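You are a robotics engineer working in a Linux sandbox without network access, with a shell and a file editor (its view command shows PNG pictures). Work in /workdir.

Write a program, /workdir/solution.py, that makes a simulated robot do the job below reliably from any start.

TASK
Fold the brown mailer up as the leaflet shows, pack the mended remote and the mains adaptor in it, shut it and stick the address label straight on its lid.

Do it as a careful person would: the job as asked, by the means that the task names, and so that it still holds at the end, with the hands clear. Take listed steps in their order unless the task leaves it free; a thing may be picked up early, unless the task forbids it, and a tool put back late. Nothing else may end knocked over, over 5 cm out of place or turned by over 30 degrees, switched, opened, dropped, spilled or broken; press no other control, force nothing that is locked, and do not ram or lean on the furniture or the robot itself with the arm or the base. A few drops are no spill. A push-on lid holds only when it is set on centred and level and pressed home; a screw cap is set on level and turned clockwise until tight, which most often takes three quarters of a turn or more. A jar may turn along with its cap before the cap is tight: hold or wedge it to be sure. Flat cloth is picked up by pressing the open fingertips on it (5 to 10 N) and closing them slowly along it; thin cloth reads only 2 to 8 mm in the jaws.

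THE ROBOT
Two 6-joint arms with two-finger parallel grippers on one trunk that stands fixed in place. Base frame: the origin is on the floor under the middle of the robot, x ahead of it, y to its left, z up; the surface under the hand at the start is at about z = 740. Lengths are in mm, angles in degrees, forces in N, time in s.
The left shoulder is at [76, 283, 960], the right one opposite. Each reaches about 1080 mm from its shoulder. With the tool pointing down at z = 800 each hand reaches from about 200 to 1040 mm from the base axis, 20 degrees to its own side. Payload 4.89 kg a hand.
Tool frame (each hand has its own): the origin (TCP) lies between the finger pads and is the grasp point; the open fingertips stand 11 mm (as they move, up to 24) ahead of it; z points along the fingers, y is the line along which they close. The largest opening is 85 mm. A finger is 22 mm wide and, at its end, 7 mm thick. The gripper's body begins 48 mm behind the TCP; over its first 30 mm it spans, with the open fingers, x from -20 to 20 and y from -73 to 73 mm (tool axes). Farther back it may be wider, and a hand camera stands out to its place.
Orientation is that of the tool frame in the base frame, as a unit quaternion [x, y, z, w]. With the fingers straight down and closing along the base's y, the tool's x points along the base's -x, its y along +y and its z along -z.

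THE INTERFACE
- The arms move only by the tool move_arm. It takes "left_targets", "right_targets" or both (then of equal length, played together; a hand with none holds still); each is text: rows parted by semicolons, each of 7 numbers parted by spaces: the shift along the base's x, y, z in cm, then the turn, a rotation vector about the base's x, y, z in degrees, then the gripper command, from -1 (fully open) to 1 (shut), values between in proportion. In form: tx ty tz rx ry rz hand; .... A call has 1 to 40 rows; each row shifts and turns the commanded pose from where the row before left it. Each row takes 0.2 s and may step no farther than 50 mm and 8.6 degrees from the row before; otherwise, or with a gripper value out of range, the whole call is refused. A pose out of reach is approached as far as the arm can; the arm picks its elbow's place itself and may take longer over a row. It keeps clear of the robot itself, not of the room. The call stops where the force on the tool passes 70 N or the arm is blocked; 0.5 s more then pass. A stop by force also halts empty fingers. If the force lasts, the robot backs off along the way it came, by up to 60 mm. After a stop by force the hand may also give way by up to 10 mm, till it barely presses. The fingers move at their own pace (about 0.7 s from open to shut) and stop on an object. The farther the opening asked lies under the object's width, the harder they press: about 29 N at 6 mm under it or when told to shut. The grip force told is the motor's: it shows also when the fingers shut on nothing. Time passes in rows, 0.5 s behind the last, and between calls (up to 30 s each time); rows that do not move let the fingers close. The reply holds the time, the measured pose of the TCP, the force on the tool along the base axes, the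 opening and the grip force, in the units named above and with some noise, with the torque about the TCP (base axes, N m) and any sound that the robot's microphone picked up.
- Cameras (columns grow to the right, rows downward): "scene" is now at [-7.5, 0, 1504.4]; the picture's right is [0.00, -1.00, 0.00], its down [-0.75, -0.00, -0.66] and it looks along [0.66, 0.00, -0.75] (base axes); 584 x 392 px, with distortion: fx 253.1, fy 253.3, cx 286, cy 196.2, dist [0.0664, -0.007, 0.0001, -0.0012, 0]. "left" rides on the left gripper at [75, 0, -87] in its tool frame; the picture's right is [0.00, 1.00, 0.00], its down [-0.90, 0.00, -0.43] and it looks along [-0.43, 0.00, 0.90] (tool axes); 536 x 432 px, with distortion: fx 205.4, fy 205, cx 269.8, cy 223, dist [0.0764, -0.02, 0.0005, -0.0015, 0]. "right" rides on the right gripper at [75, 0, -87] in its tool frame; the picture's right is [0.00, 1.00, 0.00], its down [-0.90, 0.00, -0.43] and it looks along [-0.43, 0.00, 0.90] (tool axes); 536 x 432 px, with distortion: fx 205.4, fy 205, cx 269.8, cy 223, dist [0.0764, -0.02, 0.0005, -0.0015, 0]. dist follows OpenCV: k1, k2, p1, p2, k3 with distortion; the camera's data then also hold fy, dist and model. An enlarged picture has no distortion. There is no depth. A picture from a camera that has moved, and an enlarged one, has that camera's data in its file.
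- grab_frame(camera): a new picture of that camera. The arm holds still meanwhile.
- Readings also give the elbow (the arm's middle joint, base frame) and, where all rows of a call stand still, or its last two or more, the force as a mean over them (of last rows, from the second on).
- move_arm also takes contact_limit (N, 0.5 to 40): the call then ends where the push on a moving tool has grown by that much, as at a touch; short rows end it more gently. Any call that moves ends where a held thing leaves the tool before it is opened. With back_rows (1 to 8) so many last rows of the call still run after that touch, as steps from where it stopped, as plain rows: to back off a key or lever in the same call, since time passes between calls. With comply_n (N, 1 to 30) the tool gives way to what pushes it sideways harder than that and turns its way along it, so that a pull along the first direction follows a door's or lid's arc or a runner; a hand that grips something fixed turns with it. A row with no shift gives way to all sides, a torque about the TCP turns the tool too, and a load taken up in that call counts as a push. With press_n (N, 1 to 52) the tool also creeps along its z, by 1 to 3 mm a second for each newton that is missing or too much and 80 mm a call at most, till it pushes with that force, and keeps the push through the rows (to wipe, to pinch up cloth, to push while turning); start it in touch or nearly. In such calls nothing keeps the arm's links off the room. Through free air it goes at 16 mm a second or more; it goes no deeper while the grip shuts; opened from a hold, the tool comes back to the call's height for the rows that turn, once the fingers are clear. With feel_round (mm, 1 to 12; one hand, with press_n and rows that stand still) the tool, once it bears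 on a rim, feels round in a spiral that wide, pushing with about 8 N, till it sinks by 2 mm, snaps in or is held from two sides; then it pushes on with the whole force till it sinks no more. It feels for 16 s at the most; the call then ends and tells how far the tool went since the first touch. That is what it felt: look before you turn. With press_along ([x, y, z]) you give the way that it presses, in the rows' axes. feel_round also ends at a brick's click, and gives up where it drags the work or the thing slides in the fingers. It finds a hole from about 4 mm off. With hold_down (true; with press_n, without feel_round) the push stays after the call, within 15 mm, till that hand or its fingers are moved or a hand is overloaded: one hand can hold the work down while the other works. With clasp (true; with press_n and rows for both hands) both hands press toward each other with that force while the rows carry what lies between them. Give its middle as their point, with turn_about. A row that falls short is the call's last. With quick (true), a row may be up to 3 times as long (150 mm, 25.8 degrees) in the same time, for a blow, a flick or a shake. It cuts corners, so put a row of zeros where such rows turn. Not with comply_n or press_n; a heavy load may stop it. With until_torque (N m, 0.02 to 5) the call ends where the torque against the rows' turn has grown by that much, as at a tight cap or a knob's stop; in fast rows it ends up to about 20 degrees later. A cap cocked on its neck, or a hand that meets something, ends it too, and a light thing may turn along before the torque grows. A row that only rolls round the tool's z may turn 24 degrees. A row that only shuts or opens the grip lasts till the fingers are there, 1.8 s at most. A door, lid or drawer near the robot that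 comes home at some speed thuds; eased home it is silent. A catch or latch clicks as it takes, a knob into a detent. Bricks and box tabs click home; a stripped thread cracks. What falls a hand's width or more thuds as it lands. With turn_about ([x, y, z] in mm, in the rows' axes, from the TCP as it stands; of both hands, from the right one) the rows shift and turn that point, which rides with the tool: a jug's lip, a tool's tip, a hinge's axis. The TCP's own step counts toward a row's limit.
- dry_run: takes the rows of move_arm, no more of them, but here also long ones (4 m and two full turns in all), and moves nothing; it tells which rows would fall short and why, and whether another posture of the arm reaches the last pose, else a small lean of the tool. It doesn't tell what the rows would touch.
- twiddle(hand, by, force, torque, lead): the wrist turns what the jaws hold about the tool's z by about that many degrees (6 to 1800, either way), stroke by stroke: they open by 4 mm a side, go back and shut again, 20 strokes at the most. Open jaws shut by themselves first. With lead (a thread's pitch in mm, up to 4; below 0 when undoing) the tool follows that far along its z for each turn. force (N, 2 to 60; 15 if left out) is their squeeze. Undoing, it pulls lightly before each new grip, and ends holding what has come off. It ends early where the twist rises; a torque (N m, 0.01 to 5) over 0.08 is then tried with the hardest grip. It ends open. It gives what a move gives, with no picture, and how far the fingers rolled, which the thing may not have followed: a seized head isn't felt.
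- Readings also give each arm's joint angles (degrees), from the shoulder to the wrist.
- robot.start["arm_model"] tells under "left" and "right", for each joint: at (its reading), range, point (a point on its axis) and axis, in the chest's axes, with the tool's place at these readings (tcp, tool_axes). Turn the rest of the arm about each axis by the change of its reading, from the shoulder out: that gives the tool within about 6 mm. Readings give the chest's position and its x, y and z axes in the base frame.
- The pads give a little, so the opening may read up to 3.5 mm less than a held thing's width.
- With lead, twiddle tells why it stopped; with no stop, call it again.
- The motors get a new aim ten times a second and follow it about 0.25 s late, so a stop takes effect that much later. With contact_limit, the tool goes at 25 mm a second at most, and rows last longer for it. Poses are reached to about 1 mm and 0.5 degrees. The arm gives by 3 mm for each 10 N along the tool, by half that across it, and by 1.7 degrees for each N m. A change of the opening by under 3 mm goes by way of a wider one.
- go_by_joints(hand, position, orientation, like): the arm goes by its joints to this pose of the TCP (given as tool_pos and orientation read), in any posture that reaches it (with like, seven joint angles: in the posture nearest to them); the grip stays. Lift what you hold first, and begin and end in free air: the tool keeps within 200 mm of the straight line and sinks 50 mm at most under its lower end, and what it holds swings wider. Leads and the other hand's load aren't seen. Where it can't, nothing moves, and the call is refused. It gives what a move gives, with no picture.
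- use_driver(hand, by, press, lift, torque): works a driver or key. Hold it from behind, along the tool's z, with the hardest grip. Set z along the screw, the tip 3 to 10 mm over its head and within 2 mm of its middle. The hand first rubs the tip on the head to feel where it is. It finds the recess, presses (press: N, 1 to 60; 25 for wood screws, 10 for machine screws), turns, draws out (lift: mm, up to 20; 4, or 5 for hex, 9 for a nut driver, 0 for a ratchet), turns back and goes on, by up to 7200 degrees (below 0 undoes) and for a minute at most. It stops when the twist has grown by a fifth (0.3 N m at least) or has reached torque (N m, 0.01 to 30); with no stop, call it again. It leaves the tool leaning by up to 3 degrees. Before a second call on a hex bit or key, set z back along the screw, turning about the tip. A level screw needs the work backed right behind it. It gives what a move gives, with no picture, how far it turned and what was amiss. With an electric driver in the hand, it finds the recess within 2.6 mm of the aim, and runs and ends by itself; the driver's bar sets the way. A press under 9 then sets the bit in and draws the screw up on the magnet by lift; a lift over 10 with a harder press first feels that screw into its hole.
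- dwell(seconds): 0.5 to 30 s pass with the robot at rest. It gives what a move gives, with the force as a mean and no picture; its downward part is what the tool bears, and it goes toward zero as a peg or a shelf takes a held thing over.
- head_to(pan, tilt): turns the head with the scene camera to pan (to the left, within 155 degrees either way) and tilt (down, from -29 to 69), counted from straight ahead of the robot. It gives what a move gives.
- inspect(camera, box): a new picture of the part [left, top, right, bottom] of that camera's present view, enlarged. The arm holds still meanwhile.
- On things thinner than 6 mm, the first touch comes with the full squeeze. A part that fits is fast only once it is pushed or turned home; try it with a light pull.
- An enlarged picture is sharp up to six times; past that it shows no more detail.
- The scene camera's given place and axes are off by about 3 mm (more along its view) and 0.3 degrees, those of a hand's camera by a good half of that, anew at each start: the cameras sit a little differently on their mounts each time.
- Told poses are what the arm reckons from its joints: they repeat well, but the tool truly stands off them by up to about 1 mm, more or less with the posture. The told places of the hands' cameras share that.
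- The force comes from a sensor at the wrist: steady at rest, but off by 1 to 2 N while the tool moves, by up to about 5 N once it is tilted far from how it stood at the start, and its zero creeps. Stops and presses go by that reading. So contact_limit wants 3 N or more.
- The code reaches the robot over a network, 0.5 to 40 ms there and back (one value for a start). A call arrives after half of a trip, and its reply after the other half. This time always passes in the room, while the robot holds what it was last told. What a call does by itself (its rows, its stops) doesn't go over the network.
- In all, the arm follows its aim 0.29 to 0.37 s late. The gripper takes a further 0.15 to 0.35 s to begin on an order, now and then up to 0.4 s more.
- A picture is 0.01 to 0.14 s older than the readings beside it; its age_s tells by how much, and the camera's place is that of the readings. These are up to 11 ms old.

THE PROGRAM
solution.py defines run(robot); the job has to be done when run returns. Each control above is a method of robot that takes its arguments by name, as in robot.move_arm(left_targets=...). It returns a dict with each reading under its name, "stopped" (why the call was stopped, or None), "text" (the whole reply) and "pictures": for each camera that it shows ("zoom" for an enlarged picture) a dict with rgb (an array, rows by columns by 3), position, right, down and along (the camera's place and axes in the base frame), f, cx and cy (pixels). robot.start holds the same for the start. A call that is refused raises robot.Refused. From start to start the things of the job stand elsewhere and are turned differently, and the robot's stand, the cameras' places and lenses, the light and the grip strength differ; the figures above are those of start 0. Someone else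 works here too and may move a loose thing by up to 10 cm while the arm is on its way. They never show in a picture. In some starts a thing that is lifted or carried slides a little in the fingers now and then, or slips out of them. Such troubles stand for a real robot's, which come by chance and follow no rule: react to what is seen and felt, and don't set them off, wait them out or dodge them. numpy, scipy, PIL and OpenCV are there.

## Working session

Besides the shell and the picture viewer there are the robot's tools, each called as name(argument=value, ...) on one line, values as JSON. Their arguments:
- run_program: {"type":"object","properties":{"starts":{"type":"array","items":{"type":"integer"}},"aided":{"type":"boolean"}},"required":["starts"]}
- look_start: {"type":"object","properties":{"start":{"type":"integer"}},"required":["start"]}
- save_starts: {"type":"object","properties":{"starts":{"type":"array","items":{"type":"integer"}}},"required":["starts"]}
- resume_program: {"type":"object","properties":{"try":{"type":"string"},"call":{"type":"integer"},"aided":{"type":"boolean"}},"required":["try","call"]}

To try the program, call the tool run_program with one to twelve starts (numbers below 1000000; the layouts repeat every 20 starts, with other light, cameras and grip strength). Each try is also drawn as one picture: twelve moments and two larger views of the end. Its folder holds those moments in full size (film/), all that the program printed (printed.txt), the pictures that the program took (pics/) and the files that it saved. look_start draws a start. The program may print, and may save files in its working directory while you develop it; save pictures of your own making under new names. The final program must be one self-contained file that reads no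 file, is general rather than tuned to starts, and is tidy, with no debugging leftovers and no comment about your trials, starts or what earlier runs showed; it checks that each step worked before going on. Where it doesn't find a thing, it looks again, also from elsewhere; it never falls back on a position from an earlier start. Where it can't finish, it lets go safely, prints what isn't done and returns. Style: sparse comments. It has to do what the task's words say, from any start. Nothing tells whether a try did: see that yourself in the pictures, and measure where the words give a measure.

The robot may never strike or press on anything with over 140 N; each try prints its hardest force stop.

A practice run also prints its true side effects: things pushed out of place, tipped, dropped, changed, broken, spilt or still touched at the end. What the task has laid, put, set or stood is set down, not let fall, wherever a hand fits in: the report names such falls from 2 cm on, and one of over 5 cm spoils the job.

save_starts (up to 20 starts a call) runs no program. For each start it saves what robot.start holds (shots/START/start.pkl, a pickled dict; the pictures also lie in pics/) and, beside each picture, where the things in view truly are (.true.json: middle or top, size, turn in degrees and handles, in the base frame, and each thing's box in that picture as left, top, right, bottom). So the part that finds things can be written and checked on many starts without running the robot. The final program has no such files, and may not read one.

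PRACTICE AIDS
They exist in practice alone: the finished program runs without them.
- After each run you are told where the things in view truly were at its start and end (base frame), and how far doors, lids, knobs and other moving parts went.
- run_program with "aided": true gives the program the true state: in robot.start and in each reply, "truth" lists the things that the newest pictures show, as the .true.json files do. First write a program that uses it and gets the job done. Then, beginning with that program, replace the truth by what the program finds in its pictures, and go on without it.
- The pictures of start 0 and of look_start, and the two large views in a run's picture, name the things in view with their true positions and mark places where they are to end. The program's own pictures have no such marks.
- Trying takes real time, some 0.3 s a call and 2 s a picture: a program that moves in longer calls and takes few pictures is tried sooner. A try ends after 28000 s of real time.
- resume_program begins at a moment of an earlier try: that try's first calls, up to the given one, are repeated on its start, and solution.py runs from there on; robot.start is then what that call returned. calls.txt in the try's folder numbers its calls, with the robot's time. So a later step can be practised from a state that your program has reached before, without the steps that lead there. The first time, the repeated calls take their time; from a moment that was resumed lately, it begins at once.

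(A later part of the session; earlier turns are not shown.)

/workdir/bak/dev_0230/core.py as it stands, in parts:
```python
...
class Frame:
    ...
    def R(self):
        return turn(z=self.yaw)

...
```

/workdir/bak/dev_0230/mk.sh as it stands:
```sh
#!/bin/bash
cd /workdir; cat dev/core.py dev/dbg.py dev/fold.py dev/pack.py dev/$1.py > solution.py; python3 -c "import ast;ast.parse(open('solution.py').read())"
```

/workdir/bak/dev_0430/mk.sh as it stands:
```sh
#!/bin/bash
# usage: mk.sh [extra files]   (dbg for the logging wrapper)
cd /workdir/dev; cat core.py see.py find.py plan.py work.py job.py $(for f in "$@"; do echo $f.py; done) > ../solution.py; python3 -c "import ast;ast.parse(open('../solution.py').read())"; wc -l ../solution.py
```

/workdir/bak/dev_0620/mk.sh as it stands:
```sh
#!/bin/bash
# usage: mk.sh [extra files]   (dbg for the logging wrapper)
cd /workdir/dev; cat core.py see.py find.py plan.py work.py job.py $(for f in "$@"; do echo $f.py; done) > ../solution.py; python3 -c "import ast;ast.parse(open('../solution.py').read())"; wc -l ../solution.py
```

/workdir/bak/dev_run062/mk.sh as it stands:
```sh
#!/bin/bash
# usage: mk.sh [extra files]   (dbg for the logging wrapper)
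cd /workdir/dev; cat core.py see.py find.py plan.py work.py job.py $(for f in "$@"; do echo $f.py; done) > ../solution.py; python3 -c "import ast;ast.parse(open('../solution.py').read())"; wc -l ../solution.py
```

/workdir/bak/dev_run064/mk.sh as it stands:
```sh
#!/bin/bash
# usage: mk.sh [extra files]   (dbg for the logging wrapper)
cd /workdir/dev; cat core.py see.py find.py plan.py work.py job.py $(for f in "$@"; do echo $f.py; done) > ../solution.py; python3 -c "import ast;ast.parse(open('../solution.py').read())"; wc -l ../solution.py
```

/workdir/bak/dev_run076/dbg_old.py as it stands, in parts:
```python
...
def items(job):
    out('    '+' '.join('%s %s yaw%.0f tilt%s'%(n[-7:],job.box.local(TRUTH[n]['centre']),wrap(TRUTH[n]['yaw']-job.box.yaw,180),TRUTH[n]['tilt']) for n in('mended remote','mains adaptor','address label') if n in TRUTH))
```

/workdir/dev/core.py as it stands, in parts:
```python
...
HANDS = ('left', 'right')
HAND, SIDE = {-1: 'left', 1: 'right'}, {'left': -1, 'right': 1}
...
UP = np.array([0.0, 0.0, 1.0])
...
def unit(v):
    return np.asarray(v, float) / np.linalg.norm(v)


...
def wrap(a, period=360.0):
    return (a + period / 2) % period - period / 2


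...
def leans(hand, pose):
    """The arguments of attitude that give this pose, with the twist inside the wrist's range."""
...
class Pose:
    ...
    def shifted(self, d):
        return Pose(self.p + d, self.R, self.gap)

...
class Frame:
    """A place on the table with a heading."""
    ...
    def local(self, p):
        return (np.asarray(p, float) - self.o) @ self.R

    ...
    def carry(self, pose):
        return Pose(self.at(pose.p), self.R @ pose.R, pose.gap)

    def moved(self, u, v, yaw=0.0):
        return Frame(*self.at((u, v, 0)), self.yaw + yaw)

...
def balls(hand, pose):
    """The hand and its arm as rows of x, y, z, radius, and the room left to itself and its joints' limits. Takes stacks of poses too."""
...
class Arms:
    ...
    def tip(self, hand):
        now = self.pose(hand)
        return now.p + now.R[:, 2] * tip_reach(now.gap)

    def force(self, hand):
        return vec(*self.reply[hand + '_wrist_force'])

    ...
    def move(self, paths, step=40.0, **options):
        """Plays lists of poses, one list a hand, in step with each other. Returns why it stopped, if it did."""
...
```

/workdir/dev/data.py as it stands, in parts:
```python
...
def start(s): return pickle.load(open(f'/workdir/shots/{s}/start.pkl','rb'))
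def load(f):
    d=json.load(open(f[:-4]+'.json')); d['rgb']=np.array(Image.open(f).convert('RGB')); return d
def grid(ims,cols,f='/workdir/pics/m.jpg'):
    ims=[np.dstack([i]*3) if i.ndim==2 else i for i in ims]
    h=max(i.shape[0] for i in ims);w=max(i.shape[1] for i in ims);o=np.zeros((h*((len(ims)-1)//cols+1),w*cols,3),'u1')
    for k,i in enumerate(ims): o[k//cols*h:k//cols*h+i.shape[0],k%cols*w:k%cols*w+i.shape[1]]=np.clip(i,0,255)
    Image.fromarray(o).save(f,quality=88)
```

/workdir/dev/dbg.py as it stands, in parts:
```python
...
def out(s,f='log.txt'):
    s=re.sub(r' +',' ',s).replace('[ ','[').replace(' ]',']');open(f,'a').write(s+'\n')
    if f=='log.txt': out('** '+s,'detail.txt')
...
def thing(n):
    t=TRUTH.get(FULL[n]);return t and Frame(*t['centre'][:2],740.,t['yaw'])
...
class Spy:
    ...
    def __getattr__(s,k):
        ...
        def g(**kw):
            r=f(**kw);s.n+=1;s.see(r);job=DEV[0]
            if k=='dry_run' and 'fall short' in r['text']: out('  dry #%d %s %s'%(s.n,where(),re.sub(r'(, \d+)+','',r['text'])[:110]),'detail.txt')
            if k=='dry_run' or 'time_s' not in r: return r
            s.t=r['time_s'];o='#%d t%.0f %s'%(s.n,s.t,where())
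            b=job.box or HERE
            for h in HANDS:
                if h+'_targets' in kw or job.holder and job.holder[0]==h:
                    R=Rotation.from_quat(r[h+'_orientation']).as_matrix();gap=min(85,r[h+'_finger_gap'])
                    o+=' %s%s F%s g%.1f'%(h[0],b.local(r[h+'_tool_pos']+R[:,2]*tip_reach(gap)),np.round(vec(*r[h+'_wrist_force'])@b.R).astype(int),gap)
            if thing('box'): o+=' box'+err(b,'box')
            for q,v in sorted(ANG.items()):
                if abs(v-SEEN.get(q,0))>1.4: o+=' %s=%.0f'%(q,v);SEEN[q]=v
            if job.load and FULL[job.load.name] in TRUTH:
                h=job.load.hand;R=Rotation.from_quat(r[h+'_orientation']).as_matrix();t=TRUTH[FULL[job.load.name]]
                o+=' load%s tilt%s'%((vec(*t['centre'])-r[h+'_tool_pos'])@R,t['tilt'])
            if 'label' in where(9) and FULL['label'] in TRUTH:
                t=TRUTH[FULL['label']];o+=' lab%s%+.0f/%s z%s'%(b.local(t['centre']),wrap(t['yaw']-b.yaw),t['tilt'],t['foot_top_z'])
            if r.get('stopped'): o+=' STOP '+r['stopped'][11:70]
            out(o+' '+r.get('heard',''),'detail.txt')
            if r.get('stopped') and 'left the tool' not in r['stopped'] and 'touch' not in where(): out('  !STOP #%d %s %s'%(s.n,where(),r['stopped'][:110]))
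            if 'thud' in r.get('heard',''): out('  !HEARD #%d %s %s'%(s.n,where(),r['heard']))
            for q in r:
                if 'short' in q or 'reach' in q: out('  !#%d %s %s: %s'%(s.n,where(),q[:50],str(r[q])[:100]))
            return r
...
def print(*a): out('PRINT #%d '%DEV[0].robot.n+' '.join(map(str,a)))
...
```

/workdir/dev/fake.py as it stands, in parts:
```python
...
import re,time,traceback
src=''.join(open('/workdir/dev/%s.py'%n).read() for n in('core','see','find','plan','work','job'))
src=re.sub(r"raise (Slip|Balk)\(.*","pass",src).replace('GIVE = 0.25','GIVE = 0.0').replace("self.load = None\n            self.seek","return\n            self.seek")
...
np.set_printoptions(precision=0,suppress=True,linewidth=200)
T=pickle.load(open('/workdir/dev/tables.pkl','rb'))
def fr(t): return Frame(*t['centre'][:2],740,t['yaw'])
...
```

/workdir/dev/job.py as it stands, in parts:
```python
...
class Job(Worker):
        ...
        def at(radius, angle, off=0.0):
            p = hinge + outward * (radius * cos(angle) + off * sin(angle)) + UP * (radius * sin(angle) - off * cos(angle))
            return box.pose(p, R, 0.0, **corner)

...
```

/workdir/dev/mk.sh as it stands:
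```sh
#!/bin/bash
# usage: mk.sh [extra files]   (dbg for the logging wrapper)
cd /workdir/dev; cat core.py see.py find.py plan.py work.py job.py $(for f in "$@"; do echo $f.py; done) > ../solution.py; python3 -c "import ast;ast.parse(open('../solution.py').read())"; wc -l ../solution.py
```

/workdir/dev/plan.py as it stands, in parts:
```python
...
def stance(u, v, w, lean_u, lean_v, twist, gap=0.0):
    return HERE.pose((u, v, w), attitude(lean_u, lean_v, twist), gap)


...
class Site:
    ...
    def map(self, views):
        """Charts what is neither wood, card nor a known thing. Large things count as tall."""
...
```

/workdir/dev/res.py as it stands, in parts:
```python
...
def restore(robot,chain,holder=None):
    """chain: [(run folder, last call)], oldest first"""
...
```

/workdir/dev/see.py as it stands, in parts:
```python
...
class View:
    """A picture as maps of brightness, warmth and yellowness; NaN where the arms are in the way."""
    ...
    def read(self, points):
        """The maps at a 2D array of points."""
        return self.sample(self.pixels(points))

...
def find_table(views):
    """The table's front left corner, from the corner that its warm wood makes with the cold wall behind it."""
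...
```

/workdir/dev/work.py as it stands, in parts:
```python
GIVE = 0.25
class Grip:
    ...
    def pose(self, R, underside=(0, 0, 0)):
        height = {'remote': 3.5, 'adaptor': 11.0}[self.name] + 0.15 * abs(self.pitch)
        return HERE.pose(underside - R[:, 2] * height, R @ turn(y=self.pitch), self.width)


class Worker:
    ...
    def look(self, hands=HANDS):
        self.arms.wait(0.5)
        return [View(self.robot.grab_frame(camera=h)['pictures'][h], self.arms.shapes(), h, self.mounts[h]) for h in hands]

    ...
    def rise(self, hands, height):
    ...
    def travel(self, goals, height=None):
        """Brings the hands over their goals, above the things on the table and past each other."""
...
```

```bash
cd /workdir/dev; cat > x.py <<'E'

def test(robot):
    job=restore(robot,[('076_start81',59)]);arms=job.arms
    for h in HANDS: out('%s %s'%(h,leans(h,Pose(arms.pose(h).p,job.box.R.T@arms.pose(h).R,0))))
    tw=90+wrap(job.site.table.yaw-job.box.yaw)
    def trial(tag,spots,N,step,move,lean=0,gap=0,leanv=0,chunk=14,twist=tw):
        b=thing('box');job.box=b
        grip={h:stance(*s,3,lean*SIDE[h],leanv,twist,gap) for h,s in zip(HANDS,spots)}
        job.travel({h:b.carry(p) for h,p in grip.items()},20)
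        arms.move({h:b.carry(p).shifted(UP*6) for h,p in grip.items()},10)
        zero={h:arms.force(h)[2] for h in HANDS};sink={h:0 for h in HANDS}
        places=[b.moved(move[0]*t,move[1]*t,move[2]*t) for t in np.linspace(0,1,4)[1:]];g=places[-1];res='ok';ws=[]
        try:
            for k,place in enumerate([b]*3+places):
                arms.move({h:place.carry(p).shifted(-UP*sink[h]) for h,p in grip.items()},step)
                sink={h:sink[h]+(N+zero[h]-arms.force(h)[2])*GIVE for h in HANDS}
                ws.append('%.1f/%.1f'%tuple(arms.tip(h)[2]-740 for h in HANDS))
        except Slip: res='STOP%d'%k
        job.rise(HANDS,20)
        a=thing('box')
        eff=[ (a.at((*s,0))-b.at((*s,0)))@unit(g.at((*s,0))-b.at((*s,0))+1e-6)/max(1,np.linalg.norm(g.at((*s,0))-b.at((*s,0)))) for s in spots]
        out('T %s N%s %s eff %.2f %.2f w %s'%(tag,N,res,*eff,' '.join(ws[2:])))
    S=((-204,0),(133,0))
    for tag,N,step,o in (('base',30,8,{}),('lean',30,8,dict(lean=15)),('leanv',30,8,dict(leanv=-15)),('both',30,8,dict(lean=15,leanv=-10)),('n22',22,8,{}),('open',30,8,dict(gap=30)),('slow',30,2,{})):
        for k in (1,-1): trial(tag,S,N,step,(-36*k,10*k,-2*k),**o)
E
./mk.sh dbg res x
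```

```text
1852 ../solution.py
```

resume_program(try="076_start81", call=59, aided=true)

```text
start 81: the program ran to its end; ended at 255 s after 143 calls; force stops 3, the hardest at 70 N; side effects: none; picture: runs/077_start81/film.png
truly, at the start (base frame, mm): brown mailer middle [626.0, 85.0, 741.0], turned -51.0 degrees; mended remote middle [556.0, 398.0, 748.0], turned -31.0 degrees; brown mailer inside top [629.0, 87.0, 743.0], turned -51.0 degrees; mains adaptor middle [365.0, 296.0, 751.0], turned -59.0 degrees; address label middle [869.0, -36.0, 815.0], turned -62.0 degrees; brown mailer left inner wall middle [497.0, 244.0, 741.0], turned to 0.0 degrees (shut 90.0, open 0.0); brown mailer left wall top middle [519.0, 217.0, 741.0], turned to 0.0 degrees (shut 90.0, open 0.0); brown mailer front wall middle [555.0, 27.0, 741.0], turned to 0.0 degrees (shut 90.0, open 0.0); brown mailer right front ear middle [634.0, -68.0, 741.0], turned to -0.0 degrees (shut 90.0, open 0.0); brown mailer left back ear middle [618.0, 238.0, 741.0], turned to 0.0 degrees (shut 90.0, open 0.0); brown mailer left outer wall middle [542.0, 189.0, 741.0], turned to -0.0 degrees (shut 90.0, open 0.0); brown mailer right outer wall middle [710.0, -19.0, 741.0], turned to -0.0 degrees (shut 90.0, open 0.0); brown mailer right wall top middle [732.0, -47.0, 741.0], turned to 0.0 degrees (shut 90.0, open 0.0); brown mailer left lid wing middle [696.0, 288.0, 741.0], turned to 0.0 degrees (shut 90.0, open 0.0); brown mailer left front ear middle [478.0, 124.0, 741.0], turned to -0.0 degrees (shut 90.0, open 0.0); brown mailer right inner wall middle [755.0, -74.0, 741.0], turned to 0.0 degrees (shut 90.0, open 0.0)
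truly, at the end (base frame, mm): brown mailer middle [650.0, 78.0, 742.0], turned -48.0 degrees; mended remote middle [579.0, 544.0, 748.0], turned -90.0 degrees; brown mailer inside top [653.0, 81.0, 743.0], turned -48.0 degrees; mains adaptor middle [302.0, 247.0, 751.0], turned 45.0 degrees; address label middle [869.0, -37.0, 815.0], turned -62.0 degrees; brown mailer left inner wall middle [514.0, 231.0, 742.0], turned to 0.2 degrees (shut 90.0, open 0.0); brown mailer right outer wall middle [738.0, -22.0, 741.0], turned to -0.0 degrees (shut 90.0, open 0.0); brown mailer left wall top middle [537.0, 205.0, 742.0], turned to -0.2 degrees (shut 90.0, open 0.0); brown mailer right wall top middle [762.0, -49.0, 742.0], turned to 1.1 degrees (shut 90.0, open 0.0); brown mailer left outer wall middle [561.0, 178.0, 742.0], turned to 0.0 degrees (shut 90.0, open 0.0); brown mailer right inner wall middle [785.0, -75.0, 742.0], turned to -0.1 degrees (shut 90.0, open 0.0); brown mailer right front ear middle [664.0, -74.0, 742.0], turned to 0.3 degrees (shut 90.0, open 0.0); brown mailer right back ear middle [799.0, 45.0, 742.0], turned to 0.4 degrees (shut 90.0, open 0.0); brown mailer left front ear middle [500.0, 111.0, 742.0], turned to 0.0 degrees (shut 90.0, open 0.0); brown mailer left back ear middle [635.0, 230.0, 742.0], turned to 0.0 degrees (shut 90.0, open 0.0); label feeder middle [902.0, -19.0, 777.0], turned -62.0 degrees
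truly, parts that move: brown mailer left inner wall turns from 90 (shut) to 0 (open) degrees: 0 at the start, 0 to 0.7 on the way, 0.2 at the end; brown mailer left wall top turns from 90 (shut) to 0 (open) degrees: 0 at the start, -0.6 to 0 on the way, -0.2 at the end; brown mailer front wall turns from 90 (shut) to 0 (open) degrees: 0 at the start, 0 to 0.2 on the way, 0.2 at the end; brown mailer right front ear turns from 90 (shut) to 0 (open) degrees: -0 at the start, -0 to 0.3 on the way, 0.3 at the end; brown mailer left back ear turns from 90 (shut) to 0 (open) degrees: 0 at the start, 0 to 0 on the way, 0 at the end; brown mailer left outer wall turns from 90 (shut) to 0 (open) degrees: -0 at the start, -0.2 to -0 on the way, 0 at the end; brown mailer right outer wall turns from 90 (shut) to 0 (open) degrees: -0 at the start, -0.1 to -0 on the way, -0 at the end; brown mailer right wall top turns from 90 (shut) to 0 (open) degrees: 0 at the start, 0 to 1.5 on the way, 1.1 at the end
```

```bash
cd /workdir; grep -vE 'JUMP|!STOP' runs/077_start81/log.txt | cut -c1-200
```

```text
left [-15.3 0.1 125.7]
right [15.4 0.2 125.5]
T base N30 ok eff 0.68 0.68 w 2.3/2.5 2.3/2.3 2.5/2.3 2.4/2.3
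T base N30 ok eff 0.77 0.83 w 2.3/2.3 2.4/2.4 2.4/2.3 2.4/2.5
T lean N30 STOP3 eff 0.10 0.09 w 2.8/2.8
T lean N30 ok eff 0.82 0.82 w 2.9/2.7 2.6/2.8 2.4/2.9 2.6/2.7
T leanv N30 STOP5 eff 0.57 0.56 w 5.1/5.1 4.9/4.9 5.0/5.1
T leanv N30 ok eff 0.74 0.73 w 5.1/5.1 5.3/5.0 5.2/5.1 5.2/5.3
T both N30 ok eff 0.69 0.69 w 4.1/4.6 4.1/4.4 3.8/4.5 3.8/4.4
T both N30 ok eff 0.67 0.70 w 4.0/4.5 3.9/4.7 3.9/4.7 3.9/4.7
T n22 N22 ok eff 0.66 0.65 w 2.6/2.5 2.4/2.4 2.5/2.4 2.4/2.3
T n22 N22 ok eff 0.71 0.68 w 2.6/2.5 2.5/2.6 2.5/2.5 2.5/2.5
T open N30 ok eff 0.66 0.65 w 2.5/2.4 2.5/1.9 2.8/2.1 -0.8/2.0
T open N30 STOP3 eff 0.03 0.04 w 2.7/2.0
T slow N30 ok eff 0.81 0.78 w 2.4/2.4 2.2/2.4 2.4/2.4 2.5/2.3
T slow N30 ok eff 0.83 0.83 w 2.1/2.3 2.5/2.5 2.4/2.5 2.5/2.5
```

```bash
cd /workdir/dev; sed -n 84,104p see.py; ls ../runs/076_start83/pics ../runs/076_start83/film | head -30; cat data.py; ls ../shots | tr '\n' ' '
```

```text
def find_table(views):
    """The table's front left corner, from the corner that its warm wood makes with the cold wall behind it."""
    chart = Chart(Frame(550, 0, TABLE_Z, 0), (-900, -900), (900, 900), 4.0)
    warmth = [view.read(chart.points()) @ WARM for view in views]
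    middle = (chart.u.shape[0] - 1) / 2

    def best(yaw):
        spin = cv2.getRotationMatrix2D((middle, middle), yaw, 1)
        score = 0
        for w in warmth:
            w = cv2.warpAffine(w, spin, w.shape, borderValue=np.nan)
            back, end = (np.clip(np.nan_to_num(np.roll(w, k, axis) - np.roll(w, -k, axis)) - 0.3, 0, None) for k, axis in ((3, 0), (-3, 1)))
            score = score + np.sqrt(np.maximum(cv2.blur(back, (110, 1), anchor=(0, 0)) * cv2.blur(end, (1, 60), anchor=(0, 59)), 0))
        _, top, _, at = cv2.minMaxLoc(score)
        return top, yaw, (vec(*at) - middle) * chart.cell

    rough = max(map(best, np.arange(-180.0, 0.0, 2.0)), key=lambda found: found[0])[1]
    score, yaw, corner = max(map(best, rough + np.arange(-2, 2.1, 0.5)), key=lambda found: found[0])
    if score < 0.08:
        return None
    return Frame(*Frame(*chart.frame.o - (2, 2, 0), yaw).at((corner[0], corner[1] - TABLE_DEPTH, 0))[:2], TABLE_Z, yaw)
../runs/076_start83/film:
00_0s.png
01_0s.png
02_0s.png
03_5s.png
04_5s.png
05_5s.png
06_5s.png
07_5s.png
08_5s.png
09_5s.png
10_5s.png
11_5s.png

../runs/076_start83/pics:
000_left.json
000_left.png
000_right.json
000_right.png
000_scene.json
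000_scene.png
import json,glob,pickle,sys,numpy as np
from PIL import Image
sys.path.insert(0,'/workdir/dev')
def truth(s):
    T={}
    for f in glob.glob(f'/workdir/shots/{s}/pics/*.true.json'):
        t=json.load(open(f))
        for x in (t if isinstance(t,list) else t.get('things',t)): T[x['name']]=x
    return T
def start(s): return pickle.load(open(f'/workdir/shots/{s}/start.pkl','rb'))
def load(f):
    d=json.load(open(f[:-4]+'.json')); d['rgb']=np.array(Image.open(f).convert('RGB')); return d
def grid(ims,cols,f='/workdir/pics/m.jpg'):
    ims=[np.dstack([i]*3) if i.ndim==2 else i for i in ims]
    h=max(i.shape[0] for i in ims);w=max(i.shape[1] for i in ims);o=np.zeros((h*((len(ims)-1)//cols+1),w*cols,3),'u1')
    for k,i in enumerate(ims): o[k//cols*h:k//cols*h+i.shape[0],k%cols*w:k%cols*w+i.shape[1]]=np.clip(i,0,255)
    Image.fromarray(o).save(f,quality=88)
0 1 10 11 12 13 14 15 16 17 18 19 2 3 4 5 6 7 8 9 
```

save_starts(starts=[83,103,123,143,109,129,112,132,113,133,100,104,101,102,105,107,111,115,117,119])

```text
shots/83: start.pkl, pics/000_scene.true.json, pics/000_right.true.json, pics/000_left.true.json
shots/103: start.pkl, pics/000_scene.true.json, pics/000_right.true.json, pics/000_left.true.json
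shots/123: start.pkl, pics/000_scene.true.json, pics/000_right.true.json, pics/000_left.true.json
shots/143: start.pkl, pics/000_scene.true.json, pics/000_right.true.json, pics/000_left.true.json
shots/109: start.pkl, pics/000_scene.true.json, pics/000_right.true.json, pics/000_left.true.json
shots/129: start.pkl, pics/000_scene.true.json, pics/000_right.true.json, pics/000_left.true.json
shots/112: start.pkl, pics/000_scene.true.json, pics/000_right.true.json, pics/000_left.true.json
shots/132: start.pkl, pics/000_scene.true.json, pics/000_right.true.json, pics/000_left.true.json
shots/113: start.pkl, pics/000_scene.true.json, pics/000_right.true.json, pics/000_left.true.json
shots/133: start.pkl, pics/000_scene.true.json, pics/000_right.true.json, pics/000_left.true.json
shots/100: start.pkl, pics/000_scene.true.json, pics/000_right.true.json, pics/000_left.true.json
shots/104: start.pkl, pics/000_scene.true.json, pics/000_right.true.json, pics/000_left.true.json
shots/101: start.pkl, pics/000_scene.true.json, pics/000_right.true.json, pics/000_left.true.json
shots/102: start.pkl, pics/000_scene.true.json, pics/000_right.true.json, pics/000_left.true.json
shots/105: start.pkl, pics/000_scene.true.json, pics/000_right.true.json, pics/000_left.true.json
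shots/107: start.pkl, pics/000_scene.true.json, pics/000_right.true.json, pics/000_left.true.json
shots/111: start.pkl, pics/000_scene.true.json, pics/000_right.true.json, pics/000_left.true.json
shots/115: start.pkl, pics/000_scene.true.json, pics/000_right.true.json, pics/000_left.true.json
shots/117: start.pkl, pics/000_scene.true.json, pics/000_right.true.json, pics/000_left.true.json
shots/119: start.pkl, pics/000_scene.true.json, pics/000_right.true.json, pics/000_left.true.json
```

```bash
cd /workdir/dev; cat > t27.py <<'E'
from data import *
src=''.join(open('/workdir/dev/%s.py'%n).read() for n in('core','see','find','plan'))
src=src.replace("    if score < 0.08:","    global SC;SC=score\n    if score < 0.08:")
exec(src)
T=pickle.load(open('/workdir/dev/tables.pkl','rb'))
o=[]
for n in map(int,sys.argv[1:]):
    st=start(n)
    shapes=np.vstack([balls(h,Pose(st[h+'_tool_pos'],Rotation.from_quat(st[h+'_orientation']).as_matrix(),85))[0] for h in HANDS])
    f=find_table([View(st['pictures']['scene'],shapes)]);t=Frame(*T[n%20])
    o.append('%d:%s s%.2f'%(n,f and '%d/%+d'%(np.linalg.norm(f.at((400,250,0))-t.at((400,250,0))),wrap(f.yaw-t.yaw)),SC))
print(' | '.join(o))
E
(python3 t27.py 83 103 123 143 109 129 112 132 113 133 3 9 12 13 0 1 2 4 5 6 & python3 t27.py 100 104 101 102 105 107 111 115 117 119 7 8 10 11 14 15 16 17 18 19; wait); sed -n 1,56p see.py
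```

```text
83:174/+90 s0.25 | 103:8/+0 s0.45 | 123:8/+0 s0.40 | 143:8/+1 s0.28 | 109:12/+0 s0.45 | 129:12/+0 s0.44 | 112:12/+1 s0.27 | 132:9/+0 s0.27 | 113:14/+2 s0.20 | 133:8/+0 s0.44 | 3:0/+0 s0.42 | 9:0/+0 s0.45 | 12:0/+0 s0.40 | 13:0/+0 s0.45 | 0:4/+0 s0.27 | 1:0/+0 s0.40 | 2:0/+0 s0.41 | 4:0/+0 s0.23 | 5:0/+0 s0.39 | 6:0/+0 s0.38
100:20/+0 s0.32 | 104:0/+0 s0.26 | 101:740/-95 s0.20 | 102:8/+0 s0.45 | 105:9/-1 s0.43 | 107:9/-1 s0.41 | 111:10/+1 s0.29 | 115:21/-2 s0.27 | 117:8/+0 s0.33 | 119:12/+0 s0.41 | 7:3/+0 s0.31 | 8:0/+0 s0.46 | 10:0/+0 s0.36 | 11:0/+0 s0.38 | 14:0/+0 s0.48 | 15:12/-2 s0.30 | 16:0/+0 s0.46 | 17:0/+0 s0.39 | 18:0/+0 s0.39 | 19:0/+0 s0.43


TABLE_Z, TABLE_DEPTH = 740.0, 560.0
BRIGHT, WARM, YELLOW = np.eye(3)
CARD = BRIGHT + 4 * YELLOW


class View:
    """A picture as maps of brightness, warmth and yellowness; NaN where the arms are in the way."""

    def __init__(self, picture, arms, camera='scene', mount=np.zeros(6)):
        self.told = vec(*picture['position']), vec(picture['right'], picture['down'], picture['along'])
        self.camera = camera
        self.remount(mount)
        self.focal = vec(picture['f'], picture.get('fy', picture['f']))
        self.middle = vec(picture['cx'], picture['cy'])
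        self.lens = vec(*picture.get('dist', (0, 0, 0, 0, 0)))
        r, g, b = np.log(picture['rgb'].astype(np.float32) + 4).transpose(2, 0, 1)
        self.maps = np.dstack([g, cv2.GaussianBlur(r - b, (0, 0), 0.7), cv2.GaussianBlur(2 * g - r - b, (0, 0), 0.9)])
        flat = (np.dstack(np.meshgrid(*map(np.arange, g.shape[::-1]))) - self.middle) / self.focal
        flat = cv2.undistortPoints(flat.reshape(-1, 1, 2), np.eye(3), self.lens).reshape(flat.shape)
        rays = np.dstack([flat, np.ones(g.shape)]) @ self.axes
        rays /= np.linalg.norm(rays, axis=-1, keepdims=True)
        for *centre, radius in arms:
            off = centre - self.eye
            if off @ off > 70 ** 2:
                self.maps[rays @ off > math.sqrt(max(0, off @ off - (radius * 1.1 + 6) ** 2))] = np.nan

    def remount(self, mount):
        """Corrects the told place by a shift and a turn in the camera's own axes."""
        eye, axes = self.told
        self.mount, self.eye, self.axes = mount, eye + mount[:3] @ axes, turn(*mount[3:]).T @ axes

    def pixels(self, points):
        d = (points - self.eye) @ self.axes.T
        flat = d[..., :2] / np.maximum(d[..., 2:], 1.0)
        x, y = np.moveaxis(flat * np.minimum(1, 1.75 / (np.linalg.norm(flat, axis=-1, keepdims=True) + 1e-9)), -1, 0)
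        k1, k2, p1, p2, k3 = self.lens
        r = x * x + y * y
        s = 1 + r * (k1 + r * (k2 + r * k3))
        return np.stack([x * s + 2 * p1 * x * y + p2 * (r + 2 * x * x),
                         y * s + 2 * p2 * x * y + p1 * (r + 2 * y * y)], -1) * self.focal + self.middle

    def sample(self, pixels):
        return cv2.remap(self.maps, pixels.astype(np.float32), None, cv2.INTER_LINEAR, borderValue=(np.nan,) * 3)

    def read(self, points):
        """The maps at a 2D array of points."""
        return self.sample(self.pixels(points))

    def onto(self, points, z):
        """Where the lines of sight through the points meet a level plane."""
        rays = points - self.eye
        return self.eye + rays * ((z - self.eye[2]) / np.minimum(rays[..., 2:], -1.0))
```

View /workdir/runs/076_start83/pics/000_scene.png

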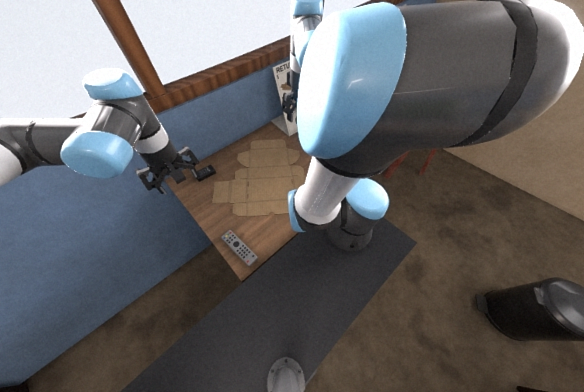

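```bash
cd /workdir/dev; cat > t28.py <<'E'
from data import *
exec(''.join(open('/workdir/dev/%s.py'%n).read() for n in('core','see','find','plan')))
np.set_printoptions(precision=0,suppress=True)
T=pickle.load(open('/workdir/dev/tables.pkl','rb'))
print(' | '.join('%d %s %d'%(n,Frame(*T[n]).local((0,0,0))[:2],T[n][3]) for n in range(20)))
ims=[]
for n in (101,113,4):
    st=start(n);ims+=[st['pictures'][c]['rgb'] for c in('scene','left','right')]
grid(ims,3)
E
python3 t28.py
```

```text
0 [ 399. -486.] -89 | 1 [  57. -344.] -45 | 2 [ -84. -191.] -45 | 3 [ -48. -186.] -90 | 4 [ 400. -486.] -90 | 5 [  -6. -285.] -44 | 6 [ -96. -243.] -45 | 7 [ -10. -285.] -44 | 8 [ -84. -243.] -45 | 9 [ -56. -186.] -90 | 10 [ -88. -251.] -45 | 11 [-121. -301.] -47 | 12 [   8. -178.] -90 | 13 [  -0. -242.] -90 | 14 [ -47. -276.] -45 | 15 [-136. -243.] -46 | 16 [  -3. -292.] -45 | 17 [-103. -352.] -45 | 18 [ -47. -296.] -45 | 19 [ -92. -291.] -45
```

View /workdir/pics/m.jpg

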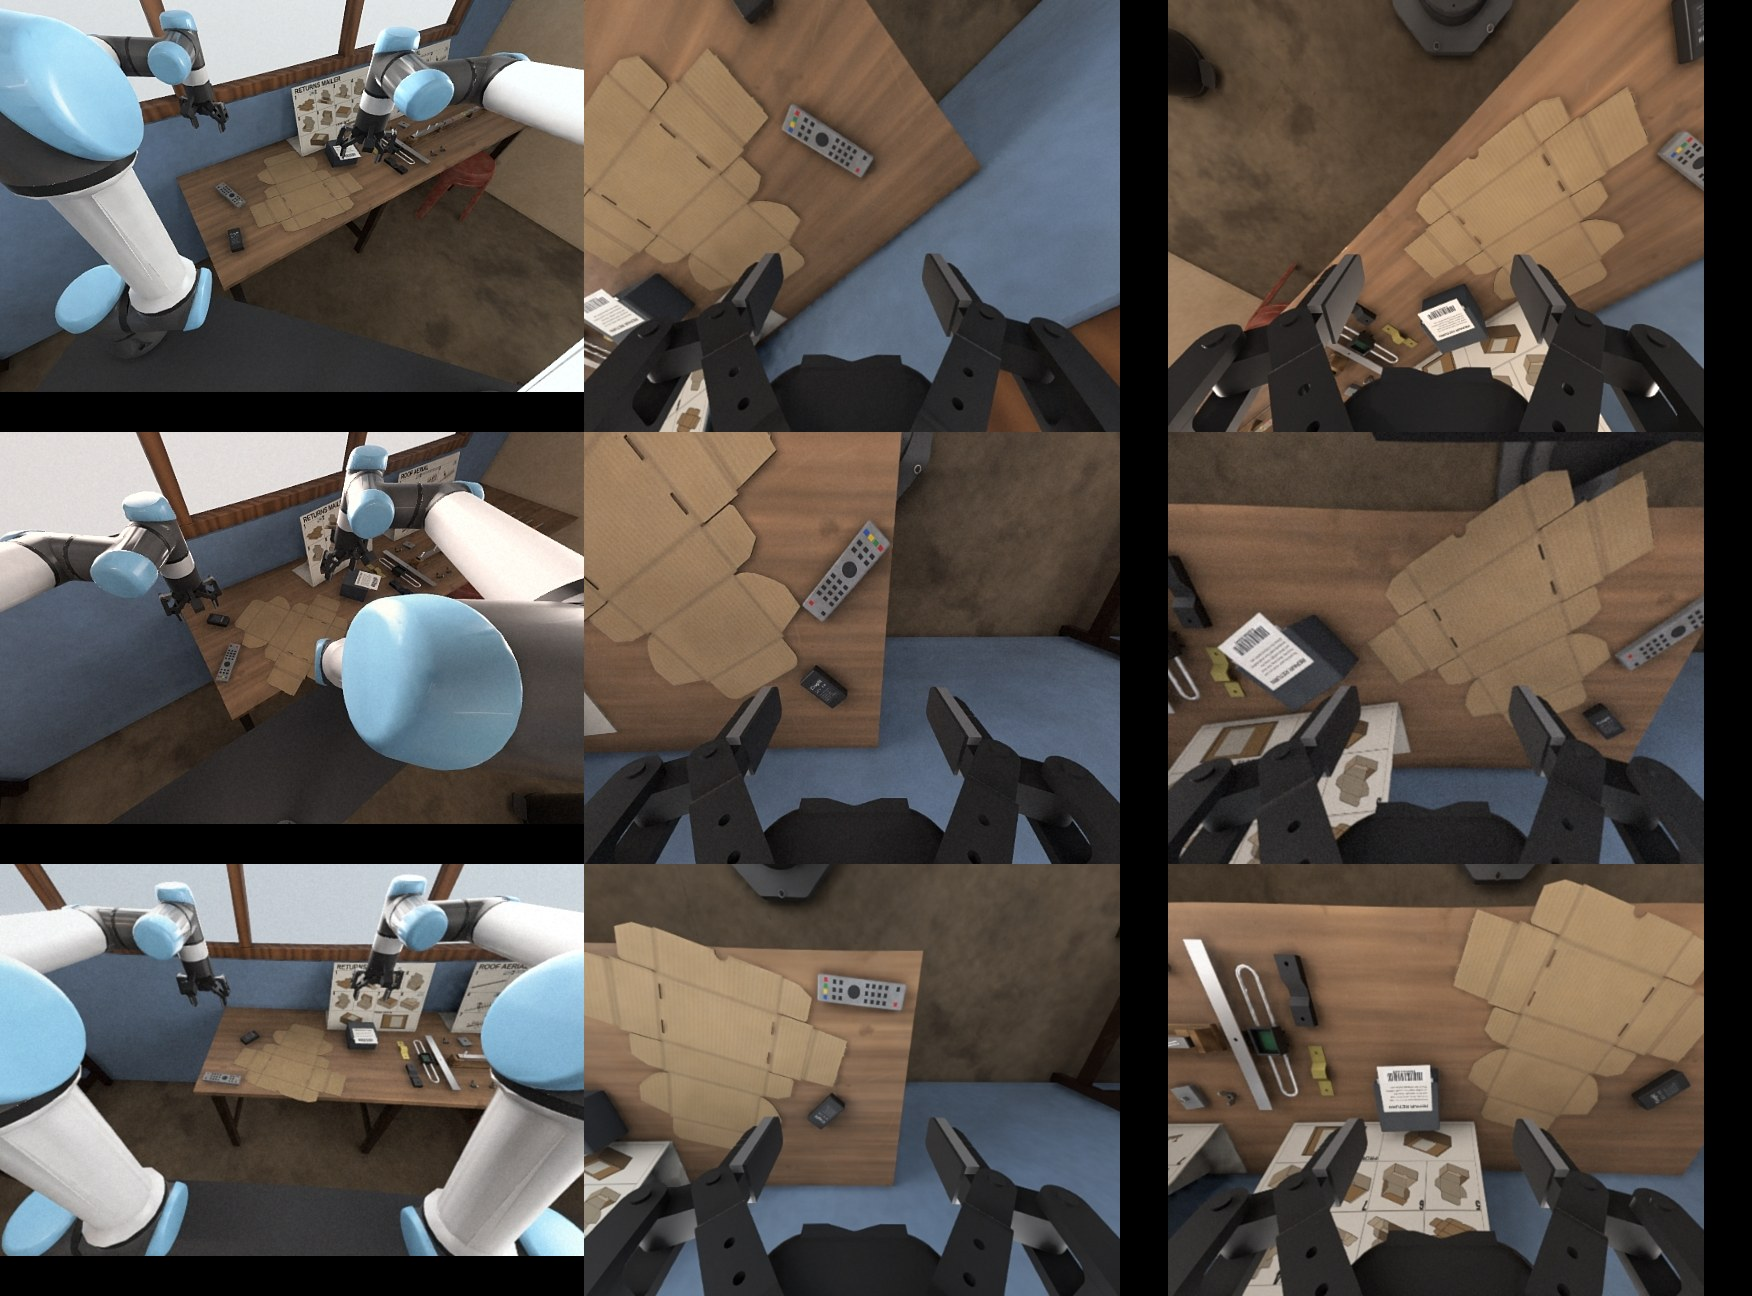

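```bash
cd /workdir/dev; ls; wc -l core.py see.py find.py plan.py work.py job.py; cat mk.sh; cat ed.py; cat t27.py
```

```text
core.py
core2.py
d.sh
data.py
dbg.py
dbg_old.py
e.py
e1.py
e10.py
e11.py
e2.py
e3.py
e4.py
e5.py
e6.py
e7.py
e8.py
e9.py
ed.py
f1.txt
f2.txt
fake.py
feas.py
feas2.py
find.py
fold.py
gr.py
job.py
l.sh
lay.py
lib0.py
mk.sh
mont.py
off.py
ortho.py
pack.py
plan.py
rec.pkl
res.py
see.py
sil.py
t1.py
t10.py
t11.py
t12.py
t13.py
t14.py
t15.py
t16.py
t17.py
t18.py
t19.py
t2.py
t20.py
t21.py
t22.py
t23.py
t24.py
t25.py
t26.py
t27.py
t28.py
t3.py
t4.py
t5.py
t6.py
t7.py
t8.py
t9.py
tables.pkl
tri.py
work.py
x.py
  290 core.py
  104 see.py
  226 find.py
  170 plan.py
  449 work.py
  451 job.py
 1690 total
#!/bin/bash
# usage: mk.sh [extra files]   (dbg for the logging wrapper)
cd /workdir/dev; cat core.py see.py find.py plan.py work.py job.py $(for f in "$@"; do echo $f.py; done) > ../solution.py; python3 -c "import ast;ast.parse(open('../solution.py').read())"; wc -l ../solution.py
def sub(f,*pairs):
    s=open(f).read()
    for a,b in zip(pairs[::2],pairs[1::2]):
        assert s.count(a)==1,(f,a,s.count(a));s=s.replace(a,b)
    open(f,'w').write(s)
def cut(f,a,b,new):
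    s=open(f).read();i=s.index(a);j=s.index(b,i) if b else len(s);open(f,'w').write(s[:i]+new+s[j:])
from data import *
src=''.join(open('/workdir/dev/%s.py'%n).read() for n in('core','see','find','plan'))
src=src.replace("    if score < 0.08:","    global SC;SC=score\n    if score < 0.08:")
exec(src)
T=pickle.load(open('/workdir/dev/tables.pkl','rb'))
o=[]
for n in map(int,sys.argv[1:]):
    st=start(n)
    shapes=np.vstack([balls(h,Pose(st[h+'_tool_pos'],Rotation.from_quat(st[h+'_orientation']).as_matrix(),85))[0] for h in HANDS])
    f=find_table([View(st['pictures']['scene'],shapes)]);t=Frame(*T[n%20])
    o.append('%d:%s s%.2f'%(n,f and '%d/%+d'%(np.linalg.norm(f.at((400,250,0))-t.at((400,250,0))),wrap(f.yaw-t.yaw)),SC))
print(' | '.join(o))
```

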